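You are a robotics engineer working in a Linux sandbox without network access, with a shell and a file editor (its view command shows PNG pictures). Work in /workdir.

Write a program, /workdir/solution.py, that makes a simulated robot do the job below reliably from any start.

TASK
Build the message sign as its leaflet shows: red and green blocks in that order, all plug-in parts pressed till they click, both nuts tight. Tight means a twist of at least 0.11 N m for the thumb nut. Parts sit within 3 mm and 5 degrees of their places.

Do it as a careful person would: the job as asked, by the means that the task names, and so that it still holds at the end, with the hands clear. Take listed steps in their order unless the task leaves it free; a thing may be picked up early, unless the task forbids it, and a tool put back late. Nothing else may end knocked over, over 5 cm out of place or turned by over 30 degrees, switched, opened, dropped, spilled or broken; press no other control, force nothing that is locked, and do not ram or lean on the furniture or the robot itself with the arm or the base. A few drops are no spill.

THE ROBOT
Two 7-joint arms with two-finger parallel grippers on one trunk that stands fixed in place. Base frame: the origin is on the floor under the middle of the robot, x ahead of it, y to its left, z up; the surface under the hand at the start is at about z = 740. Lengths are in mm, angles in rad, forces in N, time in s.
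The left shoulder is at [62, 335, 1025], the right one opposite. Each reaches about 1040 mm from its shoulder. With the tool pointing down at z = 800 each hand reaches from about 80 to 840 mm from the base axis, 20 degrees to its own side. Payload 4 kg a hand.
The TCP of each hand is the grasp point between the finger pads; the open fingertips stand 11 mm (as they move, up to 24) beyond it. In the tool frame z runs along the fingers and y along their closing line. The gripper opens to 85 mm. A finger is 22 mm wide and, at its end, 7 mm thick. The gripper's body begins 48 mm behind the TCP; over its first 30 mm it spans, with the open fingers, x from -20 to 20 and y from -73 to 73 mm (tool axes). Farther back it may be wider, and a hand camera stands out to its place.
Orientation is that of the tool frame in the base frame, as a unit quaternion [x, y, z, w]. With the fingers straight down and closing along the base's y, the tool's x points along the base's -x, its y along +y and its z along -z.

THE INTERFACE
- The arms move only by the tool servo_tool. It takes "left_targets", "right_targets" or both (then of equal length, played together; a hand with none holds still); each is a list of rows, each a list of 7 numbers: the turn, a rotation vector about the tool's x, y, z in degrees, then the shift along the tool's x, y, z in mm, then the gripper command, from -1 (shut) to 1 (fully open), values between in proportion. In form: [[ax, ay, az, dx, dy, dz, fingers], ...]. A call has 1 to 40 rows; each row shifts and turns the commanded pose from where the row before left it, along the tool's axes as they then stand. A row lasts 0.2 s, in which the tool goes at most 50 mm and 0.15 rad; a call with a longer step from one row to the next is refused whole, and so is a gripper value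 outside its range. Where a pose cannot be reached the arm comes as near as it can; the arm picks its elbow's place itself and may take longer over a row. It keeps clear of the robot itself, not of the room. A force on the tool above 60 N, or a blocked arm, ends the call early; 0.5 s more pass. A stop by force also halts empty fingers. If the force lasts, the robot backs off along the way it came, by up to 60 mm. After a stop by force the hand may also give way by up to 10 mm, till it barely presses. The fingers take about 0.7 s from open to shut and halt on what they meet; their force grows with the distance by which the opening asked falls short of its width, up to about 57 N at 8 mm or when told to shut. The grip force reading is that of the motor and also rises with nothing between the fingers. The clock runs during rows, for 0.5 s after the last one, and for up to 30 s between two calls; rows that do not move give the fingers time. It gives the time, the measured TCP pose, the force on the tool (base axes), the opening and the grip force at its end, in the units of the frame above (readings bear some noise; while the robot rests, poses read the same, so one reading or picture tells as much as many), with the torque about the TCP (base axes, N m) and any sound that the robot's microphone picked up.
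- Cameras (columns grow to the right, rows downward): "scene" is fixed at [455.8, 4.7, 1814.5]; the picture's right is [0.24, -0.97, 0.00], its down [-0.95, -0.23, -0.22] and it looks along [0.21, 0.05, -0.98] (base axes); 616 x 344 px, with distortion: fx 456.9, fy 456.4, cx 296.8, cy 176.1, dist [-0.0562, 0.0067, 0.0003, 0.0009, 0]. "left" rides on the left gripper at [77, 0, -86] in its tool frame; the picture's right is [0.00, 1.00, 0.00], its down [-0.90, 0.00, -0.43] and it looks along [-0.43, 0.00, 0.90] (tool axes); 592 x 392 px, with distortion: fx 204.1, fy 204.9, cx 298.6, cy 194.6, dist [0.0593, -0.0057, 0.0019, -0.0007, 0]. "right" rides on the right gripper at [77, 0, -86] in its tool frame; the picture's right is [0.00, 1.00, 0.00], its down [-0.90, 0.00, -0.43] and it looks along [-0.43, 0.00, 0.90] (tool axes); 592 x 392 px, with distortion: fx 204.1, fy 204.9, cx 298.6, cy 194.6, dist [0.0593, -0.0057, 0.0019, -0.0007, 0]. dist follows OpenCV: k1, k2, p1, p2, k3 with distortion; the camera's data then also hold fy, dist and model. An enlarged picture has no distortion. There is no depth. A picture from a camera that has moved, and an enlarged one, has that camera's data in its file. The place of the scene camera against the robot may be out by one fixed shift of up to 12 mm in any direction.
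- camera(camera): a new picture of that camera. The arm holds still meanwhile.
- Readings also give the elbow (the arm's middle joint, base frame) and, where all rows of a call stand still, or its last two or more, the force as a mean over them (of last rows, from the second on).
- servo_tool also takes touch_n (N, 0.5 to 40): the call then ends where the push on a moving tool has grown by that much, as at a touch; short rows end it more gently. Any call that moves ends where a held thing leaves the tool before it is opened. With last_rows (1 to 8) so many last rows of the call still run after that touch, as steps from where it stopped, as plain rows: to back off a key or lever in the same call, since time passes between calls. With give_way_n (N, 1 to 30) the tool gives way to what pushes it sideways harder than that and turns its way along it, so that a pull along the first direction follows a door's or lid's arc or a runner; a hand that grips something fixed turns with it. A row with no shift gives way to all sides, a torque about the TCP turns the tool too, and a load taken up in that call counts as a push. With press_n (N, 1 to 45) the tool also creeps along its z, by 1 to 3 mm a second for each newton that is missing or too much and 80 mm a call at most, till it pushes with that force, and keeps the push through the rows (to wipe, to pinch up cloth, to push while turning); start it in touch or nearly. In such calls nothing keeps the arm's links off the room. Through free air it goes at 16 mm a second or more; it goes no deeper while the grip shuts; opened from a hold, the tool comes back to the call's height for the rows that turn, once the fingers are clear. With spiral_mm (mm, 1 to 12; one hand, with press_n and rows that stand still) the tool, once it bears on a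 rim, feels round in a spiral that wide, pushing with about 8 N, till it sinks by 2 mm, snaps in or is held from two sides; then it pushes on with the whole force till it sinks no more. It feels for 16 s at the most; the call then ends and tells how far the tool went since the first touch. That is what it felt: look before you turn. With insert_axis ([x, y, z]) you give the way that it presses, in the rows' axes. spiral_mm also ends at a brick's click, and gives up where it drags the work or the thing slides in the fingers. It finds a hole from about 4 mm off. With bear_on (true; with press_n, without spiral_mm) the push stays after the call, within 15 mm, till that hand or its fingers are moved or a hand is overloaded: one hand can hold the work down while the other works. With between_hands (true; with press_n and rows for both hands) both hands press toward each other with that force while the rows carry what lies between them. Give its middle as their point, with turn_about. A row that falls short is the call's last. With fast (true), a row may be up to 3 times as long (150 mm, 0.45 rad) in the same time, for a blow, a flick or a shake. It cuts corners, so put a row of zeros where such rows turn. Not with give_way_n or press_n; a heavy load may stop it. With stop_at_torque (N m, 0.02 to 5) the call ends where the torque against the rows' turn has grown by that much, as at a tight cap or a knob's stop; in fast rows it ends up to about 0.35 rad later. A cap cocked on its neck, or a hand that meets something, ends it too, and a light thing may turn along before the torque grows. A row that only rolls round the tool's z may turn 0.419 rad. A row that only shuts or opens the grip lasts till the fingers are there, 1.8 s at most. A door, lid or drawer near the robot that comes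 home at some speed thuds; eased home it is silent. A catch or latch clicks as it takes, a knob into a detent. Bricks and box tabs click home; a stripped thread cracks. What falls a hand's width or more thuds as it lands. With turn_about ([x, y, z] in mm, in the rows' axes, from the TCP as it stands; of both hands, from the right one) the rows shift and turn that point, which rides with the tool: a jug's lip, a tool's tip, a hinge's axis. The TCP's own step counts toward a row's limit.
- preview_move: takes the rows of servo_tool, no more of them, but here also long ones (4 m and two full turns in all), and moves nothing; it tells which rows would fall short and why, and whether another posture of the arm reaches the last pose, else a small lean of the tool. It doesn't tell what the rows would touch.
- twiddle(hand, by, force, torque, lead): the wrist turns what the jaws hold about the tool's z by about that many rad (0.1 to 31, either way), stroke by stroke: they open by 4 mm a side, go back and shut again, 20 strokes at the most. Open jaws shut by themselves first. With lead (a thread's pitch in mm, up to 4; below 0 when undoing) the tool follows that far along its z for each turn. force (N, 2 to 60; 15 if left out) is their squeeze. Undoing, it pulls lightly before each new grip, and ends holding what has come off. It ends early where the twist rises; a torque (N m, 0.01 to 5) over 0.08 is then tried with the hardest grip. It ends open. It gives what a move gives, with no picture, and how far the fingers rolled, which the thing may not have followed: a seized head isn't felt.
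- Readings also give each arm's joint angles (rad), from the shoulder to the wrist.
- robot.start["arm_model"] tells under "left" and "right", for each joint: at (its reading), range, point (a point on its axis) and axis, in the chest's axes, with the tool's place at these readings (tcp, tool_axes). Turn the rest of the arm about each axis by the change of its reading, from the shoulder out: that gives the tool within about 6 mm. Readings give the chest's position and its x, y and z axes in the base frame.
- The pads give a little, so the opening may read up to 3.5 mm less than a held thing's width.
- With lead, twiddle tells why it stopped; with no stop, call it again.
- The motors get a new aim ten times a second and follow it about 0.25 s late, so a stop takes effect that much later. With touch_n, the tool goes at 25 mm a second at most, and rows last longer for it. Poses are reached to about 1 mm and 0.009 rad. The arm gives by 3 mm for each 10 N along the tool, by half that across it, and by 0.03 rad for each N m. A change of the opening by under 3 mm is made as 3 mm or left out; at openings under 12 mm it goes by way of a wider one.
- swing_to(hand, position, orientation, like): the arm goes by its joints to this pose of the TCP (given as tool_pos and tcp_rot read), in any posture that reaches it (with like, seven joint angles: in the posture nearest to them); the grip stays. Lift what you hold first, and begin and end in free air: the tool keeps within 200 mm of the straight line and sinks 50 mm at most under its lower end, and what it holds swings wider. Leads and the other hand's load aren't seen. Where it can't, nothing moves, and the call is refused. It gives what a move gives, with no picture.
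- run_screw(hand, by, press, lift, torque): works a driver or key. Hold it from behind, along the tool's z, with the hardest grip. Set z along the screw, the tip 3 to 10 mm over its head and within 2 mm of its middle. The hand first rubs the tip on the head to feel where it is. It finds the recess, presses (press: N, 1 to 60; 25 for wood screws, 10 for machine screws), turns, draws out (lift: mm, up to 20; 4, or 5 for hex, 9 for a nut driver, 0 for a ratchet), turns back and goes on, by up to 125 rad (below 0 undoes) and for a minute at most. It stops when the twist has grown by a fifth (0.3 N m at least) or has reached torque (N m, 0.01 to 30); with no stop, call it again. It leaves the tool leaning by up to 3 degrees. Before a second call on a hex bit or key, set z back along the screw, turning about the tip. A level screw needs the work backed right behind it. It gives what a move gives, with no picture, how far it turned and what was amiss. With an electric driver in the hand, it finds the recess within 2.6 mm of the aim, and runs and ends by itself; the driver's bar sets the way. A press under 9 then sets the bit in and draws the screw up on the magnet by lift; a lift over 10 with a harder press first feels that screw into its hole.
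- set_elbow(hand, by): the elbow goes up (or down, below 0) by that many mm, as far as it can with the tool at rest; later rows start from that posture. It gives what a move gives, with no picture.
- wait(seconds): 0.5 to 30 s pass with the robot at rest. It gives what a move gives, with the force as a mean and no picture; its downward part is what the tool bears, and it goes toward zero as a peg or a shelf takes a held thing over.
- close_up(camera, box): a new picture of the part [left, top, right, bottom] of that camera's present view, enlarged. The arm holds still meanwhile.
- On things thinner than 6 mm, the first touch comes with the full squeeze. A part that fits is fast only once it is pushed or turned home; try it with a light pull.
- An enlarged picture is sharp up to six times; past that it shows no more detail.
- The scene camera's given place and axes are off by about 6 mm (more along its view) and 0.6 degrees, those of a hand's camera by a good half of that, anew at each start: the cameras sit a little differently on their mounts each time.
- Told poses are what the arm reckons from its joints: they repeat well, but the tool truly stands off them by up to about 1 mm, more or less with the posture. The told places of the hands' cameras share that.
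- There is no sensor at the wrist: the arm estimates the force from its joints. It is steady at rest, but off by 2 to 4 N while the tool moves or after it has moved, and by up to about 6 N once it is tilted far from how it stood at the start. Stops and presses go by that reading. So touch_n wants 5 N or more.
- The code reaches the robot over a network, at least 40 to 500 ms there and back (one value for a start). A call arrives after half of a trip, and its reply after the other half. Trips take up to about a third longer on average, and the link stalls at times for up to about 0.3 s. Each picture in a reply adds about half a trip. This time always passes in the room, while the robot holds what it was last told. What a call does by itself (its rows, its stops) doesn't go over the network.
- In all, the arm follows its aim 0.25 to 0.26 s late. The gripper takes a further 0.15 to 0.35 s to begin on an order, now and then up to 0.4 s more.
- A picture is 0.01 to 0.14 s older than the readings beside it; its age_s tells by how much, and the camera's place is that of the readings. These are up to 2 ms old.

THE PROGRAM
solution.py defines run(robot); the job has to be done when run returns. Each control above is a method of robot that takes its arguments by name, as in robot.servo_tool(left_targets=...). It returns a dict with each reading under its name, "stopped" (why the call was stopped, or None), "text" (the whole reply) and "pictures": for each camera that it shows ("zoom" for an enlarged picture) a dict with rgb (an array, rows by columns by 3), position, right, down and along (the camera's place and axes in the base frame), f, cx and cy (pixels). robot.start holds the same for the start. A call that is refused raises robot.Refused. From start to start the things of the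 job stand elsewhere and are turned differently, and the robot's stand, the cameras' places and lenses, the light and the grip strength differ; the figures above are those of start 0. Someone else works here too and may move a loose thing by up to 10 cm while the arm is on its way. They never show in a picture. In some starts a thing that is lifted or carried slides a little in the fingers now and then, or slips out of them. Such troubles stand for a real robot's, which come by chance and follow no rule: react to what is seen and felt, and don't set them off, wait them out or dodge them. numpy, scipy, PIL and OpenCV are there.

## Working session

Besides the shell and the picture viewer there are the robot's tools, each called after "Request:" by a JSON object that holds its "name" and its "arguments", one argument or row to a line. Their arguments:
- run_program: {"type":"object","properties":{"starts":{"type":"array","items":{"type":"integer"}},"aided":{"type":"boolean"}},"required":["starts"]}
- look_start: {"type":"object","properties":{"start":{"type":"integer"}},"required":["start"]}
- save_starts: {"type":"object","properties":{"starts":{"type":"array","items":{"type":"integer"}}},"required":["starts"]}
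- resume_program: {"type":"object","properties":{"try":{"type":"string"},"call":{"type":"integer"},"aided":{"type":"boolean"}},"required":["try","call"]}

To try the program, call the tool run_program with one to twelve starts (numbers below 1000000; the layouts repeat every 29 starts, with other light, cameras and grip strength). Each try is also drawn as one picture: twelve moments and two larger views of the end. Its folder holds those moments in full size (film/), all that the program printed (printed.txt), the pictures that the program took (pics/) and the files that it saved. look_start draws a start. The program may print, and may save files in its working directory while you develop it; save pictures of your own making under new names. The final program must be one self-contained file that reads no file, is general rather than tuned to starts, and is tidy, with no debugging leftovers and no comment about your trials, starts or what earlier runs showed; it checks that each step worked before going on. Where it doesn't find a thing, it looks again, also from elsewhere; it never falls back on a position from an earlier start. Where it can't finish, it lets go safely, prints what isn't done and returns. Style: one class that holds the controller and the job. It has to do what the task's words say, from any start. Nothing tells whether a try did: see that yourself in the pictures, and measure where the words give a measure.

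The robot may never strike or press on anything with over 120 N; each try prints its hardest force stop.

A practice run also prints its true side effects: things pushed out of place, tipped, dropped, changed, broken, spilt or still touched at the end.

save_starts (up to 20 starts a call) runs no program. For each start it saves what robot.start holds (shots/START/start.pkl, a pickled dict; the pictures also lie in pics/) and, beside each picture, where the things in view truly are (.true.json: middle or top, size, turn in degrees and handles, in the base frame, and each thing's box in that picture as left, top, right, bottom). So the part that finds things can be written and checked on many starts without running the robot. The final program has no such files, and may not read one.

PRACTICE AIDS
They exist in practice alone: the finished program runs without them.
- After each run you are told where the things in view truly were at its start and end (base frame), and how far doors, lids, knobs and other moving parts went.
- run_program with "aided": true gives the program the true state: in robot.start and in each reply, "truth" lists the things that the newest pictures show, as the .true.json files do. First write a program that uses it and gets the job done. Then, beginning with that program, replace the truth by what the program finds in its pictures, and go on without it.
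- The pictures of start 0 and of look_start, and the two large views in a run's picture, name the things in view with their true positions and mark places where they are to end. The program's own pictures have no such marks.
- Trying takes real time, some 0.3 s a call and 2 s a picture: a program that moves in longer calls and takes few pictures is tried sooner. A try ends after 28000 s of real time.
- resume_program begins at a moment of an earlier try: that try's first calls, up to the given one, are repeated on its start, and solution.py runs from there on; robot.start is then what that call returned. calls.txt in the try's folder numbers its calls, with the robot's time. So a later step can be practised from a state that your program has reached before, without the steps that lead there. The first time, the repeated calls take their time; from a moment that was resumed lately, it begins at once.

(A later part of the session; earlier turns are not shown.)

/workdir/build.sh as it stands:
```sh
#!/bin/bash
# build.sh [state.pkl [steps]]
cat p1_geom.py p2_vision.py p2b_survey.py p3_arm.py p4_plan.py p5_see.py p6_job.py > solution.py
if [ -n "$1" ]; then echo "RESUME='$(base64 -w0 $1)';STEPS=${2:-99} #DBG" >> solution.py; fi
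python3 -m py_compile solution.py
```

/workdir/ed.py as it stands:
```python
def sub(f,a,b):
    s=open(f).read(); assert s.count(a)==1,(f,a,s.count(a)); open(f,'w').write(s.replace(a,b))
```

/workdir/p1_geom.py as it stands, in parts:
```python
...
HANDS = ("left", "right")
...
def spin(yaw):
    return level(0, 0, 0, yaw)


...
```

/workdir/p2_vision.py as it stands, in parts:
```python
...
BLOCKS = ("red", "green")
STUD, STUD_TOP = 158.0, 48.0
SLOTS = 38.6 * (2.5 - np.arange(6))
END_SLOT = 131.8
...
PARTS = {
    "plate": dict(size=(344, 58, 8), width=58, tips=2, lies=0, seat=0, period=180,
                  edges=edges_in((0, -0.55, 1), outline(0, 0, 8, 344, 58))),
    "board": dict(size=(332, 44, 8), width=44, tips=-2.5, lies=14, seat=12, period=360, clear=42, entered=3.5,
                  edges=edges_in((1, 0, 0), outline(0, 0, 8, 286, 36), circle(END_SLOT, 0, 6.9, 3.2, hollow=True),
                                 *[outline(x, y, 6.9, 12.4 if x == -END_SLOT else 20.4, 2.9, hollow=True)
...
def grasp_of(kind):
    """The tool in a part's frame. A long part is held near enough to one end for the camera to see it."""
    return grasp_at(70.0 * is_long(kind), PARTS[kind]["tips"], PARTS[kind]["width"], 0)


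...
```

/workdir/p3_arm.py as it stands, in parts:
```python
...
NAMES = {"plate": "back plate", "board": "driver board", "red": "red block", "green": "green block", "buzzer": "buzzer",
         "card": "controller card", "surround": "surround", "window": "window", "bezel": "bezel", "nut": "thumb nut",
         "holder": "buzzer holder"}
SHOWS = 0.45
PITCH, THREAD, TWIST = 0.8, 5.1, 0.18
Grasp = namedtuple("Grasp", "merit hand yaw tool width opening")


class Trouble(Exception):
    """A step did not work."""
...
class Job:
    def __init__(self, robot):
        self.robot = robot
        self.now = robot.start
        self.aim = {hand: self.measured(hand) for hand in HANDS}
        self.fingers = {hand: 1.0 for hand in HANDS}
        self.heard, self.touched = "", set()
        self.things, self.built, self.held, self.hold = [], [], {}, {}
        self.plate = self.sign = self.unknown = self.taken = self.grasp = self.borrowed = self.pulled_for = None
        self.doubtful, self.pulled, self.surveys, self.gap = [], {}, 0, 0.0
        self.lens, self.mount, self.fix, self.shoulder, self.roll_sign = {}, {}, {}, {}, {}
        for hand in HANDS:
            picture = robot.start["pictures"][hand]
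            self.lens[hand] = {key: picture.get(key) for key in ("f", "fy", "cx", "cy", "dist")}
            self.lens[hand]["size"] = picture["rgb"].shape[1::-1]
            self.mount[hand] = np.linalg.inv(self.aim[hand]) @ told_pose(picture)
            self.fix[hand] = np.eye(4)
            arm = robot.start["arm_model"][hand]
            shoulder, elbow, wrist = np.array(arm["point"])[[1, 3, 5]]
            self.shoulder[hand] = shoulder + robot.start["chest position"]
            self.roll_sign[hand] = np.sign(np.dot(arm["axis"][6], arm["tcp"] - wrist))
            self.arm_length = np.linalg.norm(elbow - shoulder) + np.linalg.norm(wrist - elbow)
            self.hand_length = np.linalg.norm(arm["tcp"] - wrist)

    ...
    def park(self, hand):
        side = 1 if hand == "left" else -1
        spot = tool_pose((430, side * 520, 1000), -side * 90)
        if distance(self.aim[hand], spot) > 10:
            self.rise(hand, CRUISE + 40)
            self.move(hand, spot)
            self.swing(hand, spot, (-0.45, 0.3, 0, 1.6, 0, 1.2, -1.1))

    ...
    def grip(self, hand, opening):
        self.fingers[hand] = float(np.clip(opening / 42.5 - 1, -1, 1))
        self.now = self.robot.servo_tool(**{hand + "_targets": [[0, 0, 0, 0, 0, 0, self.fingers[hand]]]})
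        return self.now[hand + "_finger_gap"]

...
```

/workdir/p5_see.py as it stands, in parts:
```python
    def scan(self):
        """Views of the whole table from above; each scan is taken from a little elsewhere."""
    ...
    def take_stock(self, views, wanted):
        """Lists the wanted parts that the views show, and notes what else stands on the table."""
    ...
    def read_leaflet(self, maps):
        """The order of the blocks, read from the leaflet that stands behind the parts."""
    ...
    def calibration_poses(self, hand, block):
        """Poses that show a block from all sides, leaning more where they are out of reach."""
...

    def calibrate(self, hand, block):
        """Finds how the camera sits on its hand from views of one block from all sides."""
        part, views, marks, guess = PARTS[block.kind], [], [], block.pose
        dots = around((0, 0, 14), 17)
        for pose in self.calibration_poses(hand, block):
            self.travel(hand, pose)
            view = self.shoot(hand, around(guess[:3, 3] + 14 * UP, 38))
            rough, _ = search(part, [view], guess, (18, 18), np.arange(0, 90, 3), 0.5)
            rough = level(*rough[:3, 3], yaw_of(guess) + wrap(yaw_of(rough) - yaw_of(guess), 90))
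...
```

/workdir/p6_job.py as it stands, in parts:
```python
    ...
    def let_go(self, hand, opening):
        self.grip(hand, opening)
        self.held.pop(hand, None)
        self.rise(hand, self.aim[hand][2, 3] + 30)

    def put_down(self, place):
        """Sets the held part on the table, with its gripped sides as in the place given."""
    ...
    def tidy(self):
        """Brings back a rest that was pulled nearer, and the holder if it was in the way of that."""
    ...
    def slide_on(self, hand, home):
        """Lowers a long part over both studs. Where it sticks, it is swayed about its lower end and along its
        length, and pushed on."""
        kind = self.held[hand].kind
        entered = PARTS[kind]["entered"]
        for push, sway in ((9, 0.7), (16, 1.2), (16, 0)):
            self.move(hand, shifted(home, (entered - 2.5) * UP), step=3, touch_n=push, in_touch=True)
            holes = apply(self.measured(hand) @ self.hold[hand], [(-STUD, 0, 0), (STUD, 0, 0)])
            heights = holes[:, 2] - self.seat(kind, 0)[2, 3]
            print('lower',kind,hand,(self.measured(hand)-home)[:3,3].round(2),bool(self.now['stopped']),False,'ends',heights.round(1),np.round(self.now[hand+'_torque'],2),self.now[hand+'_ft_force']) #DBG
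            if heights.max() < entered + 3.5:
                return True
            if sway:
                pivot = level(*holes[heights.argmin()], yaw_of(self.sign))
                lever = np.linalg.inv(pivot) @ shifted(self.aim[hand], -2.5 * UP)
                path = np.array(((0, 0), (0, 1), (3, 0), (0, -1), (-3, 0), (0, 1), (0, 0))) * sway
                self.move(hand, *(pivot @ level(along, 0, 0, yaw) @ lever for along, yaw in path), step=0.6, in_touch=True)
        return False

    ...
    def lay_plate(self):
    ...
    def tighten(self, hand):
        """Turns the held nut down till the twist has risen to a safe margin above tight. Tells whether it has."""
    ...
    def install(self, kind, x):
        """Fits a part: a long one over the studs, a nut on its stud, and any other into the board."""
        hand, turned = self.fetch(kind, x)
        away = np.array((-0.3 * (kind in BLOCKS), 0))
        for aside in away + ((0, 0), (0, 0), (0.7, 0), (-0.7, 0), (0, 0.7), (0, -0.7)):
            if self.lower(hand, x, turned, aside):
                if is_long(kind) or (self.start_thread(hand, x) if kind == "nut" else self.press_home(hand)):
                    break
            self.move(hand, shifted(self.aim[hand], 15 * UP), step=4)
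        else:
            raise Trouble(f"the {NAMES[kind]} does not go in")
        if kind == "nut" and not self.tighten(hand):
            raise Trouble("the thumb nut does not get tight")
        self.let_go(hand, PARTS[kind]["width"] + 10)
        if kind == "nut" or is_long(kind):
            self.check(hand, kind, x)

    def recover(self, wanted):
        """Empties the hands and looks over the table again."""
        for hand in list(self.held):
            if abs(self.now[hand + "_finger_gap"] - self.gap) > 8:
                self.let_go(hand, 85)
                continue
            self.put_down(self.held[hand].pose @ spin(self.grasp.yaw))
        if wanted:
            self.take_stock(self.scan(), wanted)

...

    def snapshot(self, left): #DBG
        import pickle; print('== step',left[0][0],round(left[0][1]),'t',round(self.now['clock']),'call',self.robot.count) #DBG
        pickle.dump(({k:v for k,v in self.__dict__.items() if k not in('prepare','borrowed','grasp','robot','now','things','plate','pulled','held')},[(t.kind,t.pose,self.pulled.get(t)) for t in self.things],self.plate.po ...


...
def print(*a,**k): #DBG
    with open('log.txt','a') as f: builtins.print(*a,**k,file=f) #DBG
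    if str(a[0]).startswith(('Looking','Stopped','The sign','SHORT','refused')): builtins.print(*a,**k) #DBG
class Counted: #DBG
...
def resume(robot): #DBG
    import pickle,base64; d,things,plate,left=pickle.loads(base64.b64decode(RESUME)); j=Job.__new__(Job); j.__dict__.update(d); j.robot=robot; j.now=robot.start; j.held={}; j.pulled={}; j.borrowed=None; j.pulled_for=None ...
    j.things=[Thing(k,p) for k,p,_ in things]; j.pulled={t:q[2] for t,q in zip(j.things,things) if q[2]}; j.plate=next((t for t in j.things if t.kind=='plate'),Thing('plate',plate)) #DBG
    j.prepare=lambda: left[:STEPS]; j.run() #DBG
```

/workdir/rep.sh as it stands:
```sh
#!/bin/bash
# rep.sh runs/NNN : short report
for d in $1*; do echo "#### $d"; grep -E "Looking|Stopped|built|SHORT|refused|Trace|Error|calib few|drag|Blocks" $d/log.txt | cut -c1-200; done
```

```bash
cd /workdir && cat p4_plan.py p2b_survey.py
```

```text
    def cloud(self, *without):
        """Points on top of all that stands on the table."""
        placed = [(thing.kind, thing.pose) for thing in self.things if thing not in without]
        placed += [(kind, self.seat(kind, x)) for kind, x in self.built]
        return np.vstack([self.unknown] + [apply(pose, TOPS[kind]) for kind, pose in placed])

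    def seat(self, kind, x, turned=0.0):
        return self.sign @ level(x, 0, PARTS[kind]["seat"], turned)

    def merit(self, hand, pose, opening, cloud):
        """How well a pose suits a hand: above zero if it is in reach and clear of things."""
        if not self.reaches(hand, pose, 9):
            return -1.0
        room = clearance(cloud, pose, hand_boxes(opening)) - 1
        ease = min(self.slack(hand, pose), 50) / 25 + 1 - abs(self.winding(hand, pose)) / 155
        return min(room, 7) + ease if room > 0 else -1.0

    def best_grasp(self, hand, pose, ways, cloud):
        """The best of some ways (the part's turn, the tool on it, the width to hold) to take a part, or None."""
        plans = [Grasp(self.merit(hand, pose @ spin(yaw) @ tool, width + spare, cloud) - cost - lean_of(tool) / 15,
                       hand, yaw, tool, width, width + spare)
                 for yaw, tool, width in ways for spare, cost in ((14, 0), (8, 0.5))]
        return max((plan for plan in plans if plan.merit > -1), key=lambda plan: plan.merit, default=None)

    def plan_direct(self, kind, pose, x, cloud):
        """The best grasp with which one hand can both take a part and fit it, and the part's turn in the sign."""
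        part, tool, plans = PARTS[kind], grasp_of(kind), []
        for hand in HANDS:
            for turned in (0, 180) if kind != "nut" else range(0, 360, 30):
                fitting = self.seat(kind, x, turned) @ tool
                yaws = (0, 180) if part["period"] else range(0, 360, 15)
                if is_long(kind):
                    yaws = [turned + 180 * (kind != "board" and abs(wrap(yaw_of(pose) - yaw_of(self.sign))) > 90)]
                ease = self.merit(hand, fitting, part["width"] + 8, cloud if is_long(kind) else self.unknown)
                if ease > 0 and self.reaches(hand, fitting, 20) and (kind != "nut" or self.winding(hand, fitting) < 0):
                    grasp = self.best_grasp(hand, pose, [(yaw, tool, part["width"]) for yaw in yaws], cloud)
                    plans += [(grasp.merit + ease, grasp, turned)] if grasp else []
        return max(plans, key=lambda plan: plan[0], default=None)

    def free_places(self, thing, grasp, cloud):
        """Places on the bare mat where a hand can set a small part down, the roomiest first."""
        spots = level_grid((420, -480), (720, 480), TABLE, 12).reshape(-1, 3)
        room = cKDTree(cloud[:, :2]).query(spots[:, :2])[0] - PARTS[thing.kind]["size"][1] / 2
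        yaws = [yaw_of(thing.pose) + grasp.yaw] if thing.kind == "holder" else (0, 90, -90)
        order = np.argsort(np.linalg.norm(spots[:, :2] - (560, 0), axis=1) / 25 - np.minimum(room, 40))
        for spot, yaw in product(spots[order][room[order] > 10], yaws):
            if self.merit(grasp.hand, level(*spot, yaw) @ grasp.tool, grasp.opening, cloud) > 5:
                yield level(*spot, yaw)

    def plan_shift(self, thing, suits):
        """A grasp on a small part, leaning if need be, and a free place for it that suits."""
        kind, cloud = thing.kind, self.cloud(thing)
        length, width, _ = PARTS[kind]["size"]
        tips = 3.5 if kind == "card" else PARTS[kind]["tips"]
        ways = [(yaw, grasp_at(0, tips + 8 * np.sin(np.radians(lean)), across, lean), across)
                for yaw in range(0, 360, 90 if PARTS[kind]["period"] else 30) for lean in (0, 15, 25, 35, 45)
                for across in [length if yaw % 180 else width]]
        grasps = filter(None, (self.best_grasp(hand, thing.pose, ways, cloud) for hand in HANDS))
        for grasp in sorted(grasps, key=lambda grasp: -grasp.merit):
            for place in self.free_places(thing, grasp, cloud):
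                if suits(place @ spin(-grasp.yaw), cloud):
                    return grasp, place
        return None

    def plan_plate(self, cloud):
        """The nearest place for the plate where every seat is in easy reach and that leaves room to pull far parts
        nearer: the grasp (None if it can stay), the place, and the space that it needs."""
        plate, tool, pulls = self.plate, grasp_of("plate"), []
        loose = [thing for thing in self.things if thing.kind in SMALL]
        for thing in self.things:
            rest = PARTS[thing.kind]["lies"] and self.nearest("rest", thing.pose, self.things)
            if rest and not self.reaches(*self.outer_grasp(thing)):
                pull = self.plan_pull(thing, rest, self.cloud(thing, rest, plate, *loose))
                pulls += pull[-1] if pull else []
        seats = ((STUD, HANDS), (19, HANDS), (-19, HANDS), (-STUD, HANDS), (70, ["left"]), (-70, ["right"]))
        sign = np.vstack([TOPS[kind] + PARTS[kind]["seat"] * UP for kind in ("plate", "bezel")])

        def suits(pose, room, slack, space):
            return (all(max(self.slack(hand, pose @ frame((x, 0, 35), DOWN)) for hand in hands) > slack for x, hands in seats)
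                    and clearance(cloud, pose, SWEEP["plate"]) > room
                    and all(clearance(apply(pose, sign), *step) > room / 2 for step in space))

        if suits(plate.pose, 10, 30, pulls):
            return None, plate.pose, []
        shifts = sorted(product(range(0, -200, -10), range(-120, 121, 15)), key=np.linalg.norm)
        for demands, shift, yaw in product(((24, 40, pulls), (12, 30, pulls), (12, 50, []), (12, 30, [])), shifts, (90, 84, 96)):
            place = level(*(plate.pose[:2, 3] + shift), TABLE, yaw)
            if suits(place, *demands):
                for hand, end in (("left", 0), ("right", 180), ("left", 180), ("right", 0)):
                    grasp = self.best_grasp(hand, plate.pose, [(end, tool, 58)], cloud)
                    if grasp and self.merit(hand, place @ spin(end) @ tool, grasp.opening, cloud) > 0:
                        return grasp, place, [(place, SWEEP["plate"]), (place @ spin(end) @ tool, hand_boxes(72))]
        return None

    def outer_grasp(self, thing):
        """The hand on a long part's side of the sign, and the tool's pose on the part's outer half."""
        left = thing.pose[1, 3] > self.plate.pose[1, 3]
        return HANDS[not left], thing.pose @ spin(180 * (left != (thing.pose[1, 0] > 0))) @ grasp_of(thing.kind)

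    def rail_grasps(self, rest):
        """Ways to hold a rest by the near end of a rail, which stands out from under the part on it."""
        near = rest.pose @ spin(-90 if np.sin(np.radians(yaw_of(rest.pose))) > 0 else 90)
        for lean in (15, 22, 30):
            tilt = np.radians(lean)
            for y in (-RAIL, RAIL):
                tool = level(0, y, 0) @ grasp_at(-28.5 - 11 * np.cos(tilt), 1.5 + 11 * np.sin(tilt), 10, lean)
                for hand in HANDS:
                    if self.reaches(hand, near @ tool):
                        yield hand, np.linalg.inv(rest.pose) @ near @ tool

    def plan_pull(self, thing, rest, cloud):
        """The shortest pull on a rest, first aside and then nearer, that lets a hand take its part: the hand, its
        grasp, the corners of the way and the space that it needs."""
        taker, take = self.outer_grasp(thing)
        shifts = sorted(product(range(0, -160, -6), range(-90, 91, 15), [0]), key=np.linalg.norm)
        for room, shift in product((6, 3), np.array(shifts)):
            path = [rest.pose, shifted(rest.pose, shift * (0, 1, 0)), shifted(rest.pose, shift)]
            way = [first + share * (second - first) for first, second in zip(path, path[1:])
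                   for share in (0.25, 0.5, 0.75, 1) if distance(first, second)]
            space = [(shifted(take, shift), hand_boxes(68))] + [(pose, SWEEP["rest"]) for pose in way[::-1]]
            if self.reaches(taker, shifted(take, shift), 20) and all(clearance(cloud, *step) > room for step in space):
                for hand, tool in self.rail_grasps(rest):
                    holds = [(pose @ tool, hand_boxes(24)) for pose in (rest.pose, *way)]
                    if all(clearance(cloud, *step) > 4 and self.reaches(hand, step[0]) for step in holds):
                        return hand, tool, path, space + holds
        return None

def from_above(view, grid):
    """The view's colours on a level grid, balanced so that the mat looks as usual, and which cells it sees."""
    colours, inside = sample(view, np.float32(view["rgb"]), grid)
    colours, seen = np.maximum(colours, 0), inside & ~hidden(view, grid)
    green = seen & (colours[..., 1] > 1.12 * colours[..., ::2].max(-1))
    return colours * (MAT / np.median(colours[green], 0) if green.sum() > 200 else 1), seen


def ramp(value, low, high):
    return np.clip((value - low) / (high - low), 0, 1)


def morph(mask, operation, size):
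    return cv2.morphologyEx(np.uint8(mask), operation, np.ones((int(size),) * 2, np.uint8)) > 0


def shades(colours):
    """How much each cell looks like the mat, like paper and like each kind of small part, from 0 to 1."""
    fine = np.log(colours[..., 1] + 20)
    grain = cv2.medianBlur(np.float32(np.abs(fine - cv2.medianBlur(np.float32(fine), 3))), 5)
    red, green, blue = np.moveaxis(np.log(cv2.GaussianBlur(colours, (0, 0), 0.6) + 8), -1, 0)
    grey = ramp(abs(green - red), 0.24, 0.14) * ramp(abs(green - blue), 0.3, 0.15)
    paper = ramp(green, 4.8, 5.0) * grey
    return {
        "mat": ramp(abs(green - red - 0.31), 0.2, 0.12) * ramp(abs(green - blue - 0.27), 0.2, 0.12)
        * ramp(grain, 0.035, 0.015),
        "paper": paper,
        "holder": paper,
        "red": ramp(red - green, 0.0, 0.3) * ramp(green - blue, 0.6, 0.35),
        "green": ramp(grain, 0.015, 0.04) * ramp(green - np.maximum(red, blue), 0.02, 0.12),
        "card": 3.5 * ramp(blue - green, -0.02, 0.12) * ramp(blue - red, 0.2, 0.35),
        "buzzer": ramp(green, 4.85, 4.5) * grey,
        "nut": ramp(green - blue, 0.35, 0.6) * ramp(red - green, -0.25, -0.05) * ramp(red - green, 0.7, 0.5),
    }


def ring_mean(values, inner, outer):
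    reach = int(outer / CELL)
    radius = CELL * np.hypot(*np.mgrid[-reach:reach + 1, -reach:reach + 1])
    kernel = np.float32((radius >= inner) & (radius <= outer))
    return cv2.filter2D(np.float32(values), -1, kernel / kernel.sum(), borderType=cv2.BORDER_CONSTANT)


def footprint(kind, pose, margin=0.0):
    """The cells of the table's grid that a part covers."""
    local = apply(np.linalg.inv(pose), GRID)
    return np.all(np.abs(local[..., :2]) < np.array(PARTS[kind]["size"][:2]) / 2 + margin, -1)


def at_cells(values, points):
    cells = np.clip((points[..., :2] - GRID[0, 0, :2]) / CELL + 0.5, 0, np.array(values.shape) - 1).astype(int)
    return values[cells[..., 0], cells[..., 1]]


def table_maps(views):
    """For each place of the table, how much it looks like the mat, like paper and like each kind of small part."""
    sights = [from_above(view, GRID) for view in views]
    aside = np.array([np.where(seen, np.linalg.norm(GRID[..., :2] - view["pose"][:2, 3], axis=2), np.inf)
                      for view, (_, seen) in zip(views, sights)])
    maps = dict.fromkeys(("mat", "paper", *SMALL), 0)
    for number, (colours, seen) in enumerate(sights):
        shade = shades(colours)
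        for kind in ("mat", "paper"):
            maps[kind] = maps[kind] + shade[kind] * seen * (aside.argmin(0) == number)
        for kind, (filled, clear) in SMALL.items():
            like = np.minimum(ring_mean(shade[kind] * seen, 0, filled), 1) - ring_mean(shade[kind], clear, clear + 6)
            like *= ramp(ring_mean(shade["mat"] * seen, clear + 2, clear + 12), 0.1, 0.75)
            maps[kind] = np.maximum(maps[kind], like * seen * (aside[number] < aside.min(0) + 130))
    return maps


def peaks(likeness):
    """The places of the table's grid that stand out, best first."""
    likeness = likeness.copy()
    while likeness.max() > 0.25:
        place = GRID[np.unravel_index(np.argmax(likeness), likeness.shape)]
        yield place[:2]
        likeness[np.linalg.norm(GRID - place, axis=2) < 30] = 0


def find_long(kind, views, taken):
    """The pose of a long part in the survey, outside the cells that are taken, or None."""
    part = PARTS[kind]
    middle = level(*GRID.mean((0, 1))[:2], TABLE + part["lies"])
    for yaws in (np.arange(66, 114, 1.5), np.arange(0, 180, 1.5)):
        pose, score = search(part, views, middle, (300, 520), yaws, 2.5, lambda places: ~at_cells(taken, places))
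        if score > 0.3:
            return pose
    return None


def read_strip(view, scale):
    """The colours of the blocks in the leaflet's picture of the finished sign, from left to right, or None.
    The scale is in pixels to a millimetre."""
    colours = cv2.GaussianBlur(np.float32(view["rgb"]), (0, 0), 0.9 * scale)
    bright = colours.min(2) > np.percentile(colours.min(2), 70)
    red, green, blue = np.moveaxis(np.log(colours / np.median(colours[bright], 0) + 0.03), -1, 0)
    is_red = (red - green > 0.25) & (green - blue < 0.25)
    is_green = (green - red > 0.25) & (green - blue > 0.1)
    lit = morph(morph(is_red | is_green, cv2.MORPH_CLOSE, 4 * scale), cv2.MORPH_OPEN, 6 * scale)
    count, labels = cv2.connectedComponents(np.uint8(lit))
    best = (0.55, None)
    for label in range(1, count):
        bar = labels == label
        places = np.argwhere(bar)[:, ::-1]
        _, sides, axes = np.linalg.svd(places - places.mean(0), full_matrices=False)
        along = places @ axes[0] * np.sign(axes[0, 0])
        rim = morph(bar, cv2.MORPH_DILATE, 6 * scale) & ~bar
        if not (70 < np.ptp(along) / scale < 200 and 4.5 < sides[0] / sides[1] < 9.5) or np.median(green[rim]) > -0.7:
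            continue
        bins = np.digitize(along, np.linspace(along.min(), along.max(), len(SLOTS) + 1)[1:-1])
        shares = np.bincount(bins, is_red[bar] * 1.0 - is_green[bar]) / np.maximum(np.bincount(bins), 1)
        if np.abs(shares).min() > best[0]:
            best = (np.abs(shares).min(), ["red" if share > 0 else "green" for share in shares])
    return best[1]


def by_label(view, pose):
    """A block's pose with its y toward a labelled side, where the pins are, or None if the view leaves doubt."""
    eye = apply(np.linalg.inv(pose), view["pose"][:3, 3])
    side = 90 * np.floor(np.degrees(np.arctan2(eye[1], eye[0])) / 90)
    spots = [[(19, y, z) for y in row for z in (8, 9, 10)] for row in ((-6, -2, 2, 6), (-16, -14, 14, 16))]
    shade = []
    for yaw in (side, side + 90):
        middle, ends = sample(view, np.float32(view["rgb"].mean(2)), apply(pose @ spin(yaw), spots))[0].mean(1)
        shade.append(middle / ends)
    print('  label',np.round(shade,2)) #DBG
    if min(shade) > 0.8 or np.ptp(shade) < 0.15:
        return None
    return pose @ spin(side + 90 * np.argmin(shade) - 90)


def unknown_things(maps, known):
    """Points on whatever is neither mat nor a known part. With no mat in front of it, it is beyond the table's
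    edge; with none behind it, it stands at the back, as the leaflet does, and is taken to rise steeply."""
    mat = morph(maps["mat"] > 0.5, cv2.MORPH_OPEN, 3)
    other = morph(~mat & ~known, cv2.MORPH_OPEN, 3)
    beyond, behind = np.cumsum(mat, 0) == 0, np.cumsum(mat[::-1], 0)[::-1] == 0
    height = np.where(beyond, -5, np.maximum(1.7 * CELL * np.cumsum(behind & other, 0), 10))
    return np.dstack([GRID[..., :2], TABLE + height])[::3, ::3][other[::3, ::3]]


def tops(kind):
    """Points on the upper faces of a part."""
    length, width, height = PARTS[kind]["size"]
    faces = [(0, length, width, height)]
    if kind == "plate":
        faces += [(x, 5, 5, z) for x in (-STUD, STUD) for z in (STUD_TOP / 2, STUD_TOP)]
    if kind == "rest":
        faces = [(0, length, width, 3)] + [(x, 10, width, height) for x in (-RAIL, RAIL)]
    return np.array([(at + x, y, z) for at, length, width, z in faces
                     for x in np.linspace(-length / 2, length / 2, int(length / 5) + 2)
                     for y in np.linspace(-width / 2, width / 2, int(width / 5) + 2)])


def clearance(points, pose, boxes):
    """The least distance from the points to boxes that are given in the frame of a pose, up to 30 mm."""
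    local = apply(np.linalg.inv(pose), points[np.abs(points[:, :2] - pose[:2, 3]).max(1) < 230])
    least = 30.0
    for middle, half in boxes:
        beyond = np.abs(local - middle) - half
        gaps = np.linalg.norm(np.maximum(beyond, 0), axis=1) + np.minimum(beyond.max(1), 0)
        least = gaps.min(initial=least)
    return least
```

```bash
cd /workdir && cat > tmp/e1.py <<'EOF'
from ed import sub
import re
sub('p6_job.py','for push, sway in ((9, 0.7), (16, 1.2), (16, 0)):','for push, sway in ((9, 0.7), (16, 1.2), (16, 0.7), (16, 0)):')
sub('p6_job.py','''        if kind == "nut" and not self.tighten(hand):
            raise Trouble("the thumb nut does not get tight")
        self.let_go(hand, PARTS[kind]["width"] + 10)
''','''        loose = kind == "nut" and not self.tighten(hand)
        self.let_go(hand, PARTS[kind]["width"] + 10)
        if loose:
            raise Trouble("the thumb nut does not get tight")
''')
s=open('p6_job.py').read()
a=s.index('    def recover(self, wanted):'); b=s.index('    def snapshot(')
s=s[:a]+'''    def empty_hands(self):
        """Puts a part that is still held back where it was taken from."""
        for hand, thing in list(self.held.items()):
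            self.gap = self.grip(hand, 0)
            if self.gap < 3:
                self.let_go(hand, 85)
            else:
                self.put_down(thing.pose @ spin(self.grasp.yaw))

    def prepare(self):
        """Surveys the table, reads the leaflet, lists the steps of the build and calibrates both cameras."""
        for hand in ("right", "left"):
            self.park(hand)
        views = self.scan()
        order = self.read_leaflet(self.take_stock(views, [*NAMES]))
        print("Blocks from left to right:", ", ".join(order))
        self.steps = [("plate", 0), ("board", 0), *zip(order, SLOTS), ("buzzer", END_SLOT), ("card", -END_SLOT),
                      ("surround", 0), ("window", 0), ("bezel", 0), ("nut", STUD), ("nut", -STUD)]
        self.take_stock(views, self.wanted())
        for hand in ("right", "left"):
            blocks = sorted((thing for thing in self.things if thing.kind in BLOCKS),
                            key=lambda block: self.calibration_cost(hand, block))
            if not any(self.calibrate(hand, block) for block in blocks[:4]):
                raise Trouble(f"the {hand} camera could not be calibrated")
        self.take_stock(views, self.wanted())

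    def wanted(self):
        return [kind for kind, _ in self.steps[len(self.built):]]

    def next_step(self):
        kind, x = self.steps[len(self.built)]
        self.snapshot(self.steps[len(self.built):]) #DBG
        if kind == "plate":
            self.lay_plate()
        else:
            if self.pulled_for != kind:
                self.tidy()
            self.install(kind, x)
        self.built.append((kind, x))

    def look_again(self):
        self.empty_hands()
        self.take_stock(self.scan(), self.wanted())

    def persist(self, action, remedy=None):
        """Tries an action a few times, with a remedy after each trouble. Tells whether it worked."""
        for attempt in range(ATTEMPTS):
            try:
                if attempt and remedy:
                    remedy()
                action()
                return True
            except (Trouble, self.robot.Refused) as trouble:
                print(f"Trouble: {trouble}.")
        return False

    def run(self):
        working = self.persist(self.prepare)
        while working and self.wanted():
            working = self.persist(self.next_step, self.look_again)
        self.persist(self.empty_hands)
        for hand in HANDS:
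            self.park(hand)
        undone = ", ".join(NAMES[kind] for kind in self.wanted()) or "the whole sign"
        print("The sign is built." if working else f"Stopped. Not fitted: {undone}.")

'''+s[b:]
s=s.replace("('Looking','Stopped'","('Trouble','Stopped'").replace("j.prepare=lambda: left[:STEPS]; j.run()","j.steps=j.built+left[:STEPS]; j.prepare=lambda: None; j.run()")
open('p6_job.py','w').write(s)
sub('p3_arm.py','PITCH, THREAD, TWIST = 0.8, 5.1, 0.18\n','PITCH, THREAD, TWIST = 0.8, 5.1, 0.18\nATTEMPTS = 6\n')
sub('p3_arm.py','self.things, self.built, self.held, self.hold = [], [], {}, {}','self.things, self.steps, self.built, self.held, self.hold = [], [], [], {}, {}')
sub('p5_see.py','''    def calibrate(self, hand, block):''','''    def calibration_cost(self, hand, block):
        """Low for a block that can be seen from many sides and lies at a middling reach."""
        slack = self.slack(hand, block.pose @ grasp_of(block.kind))
        return abs(slack - 170) / 500 - len(self.calibration_poses(hand, block))

    def calibrate(self, hand, block):''')
EOF
./px tmp/e1.py; sed -i 's/Looking|/Trouble|/' rep.sh; ./build.sh
```

```text
(no output)
```

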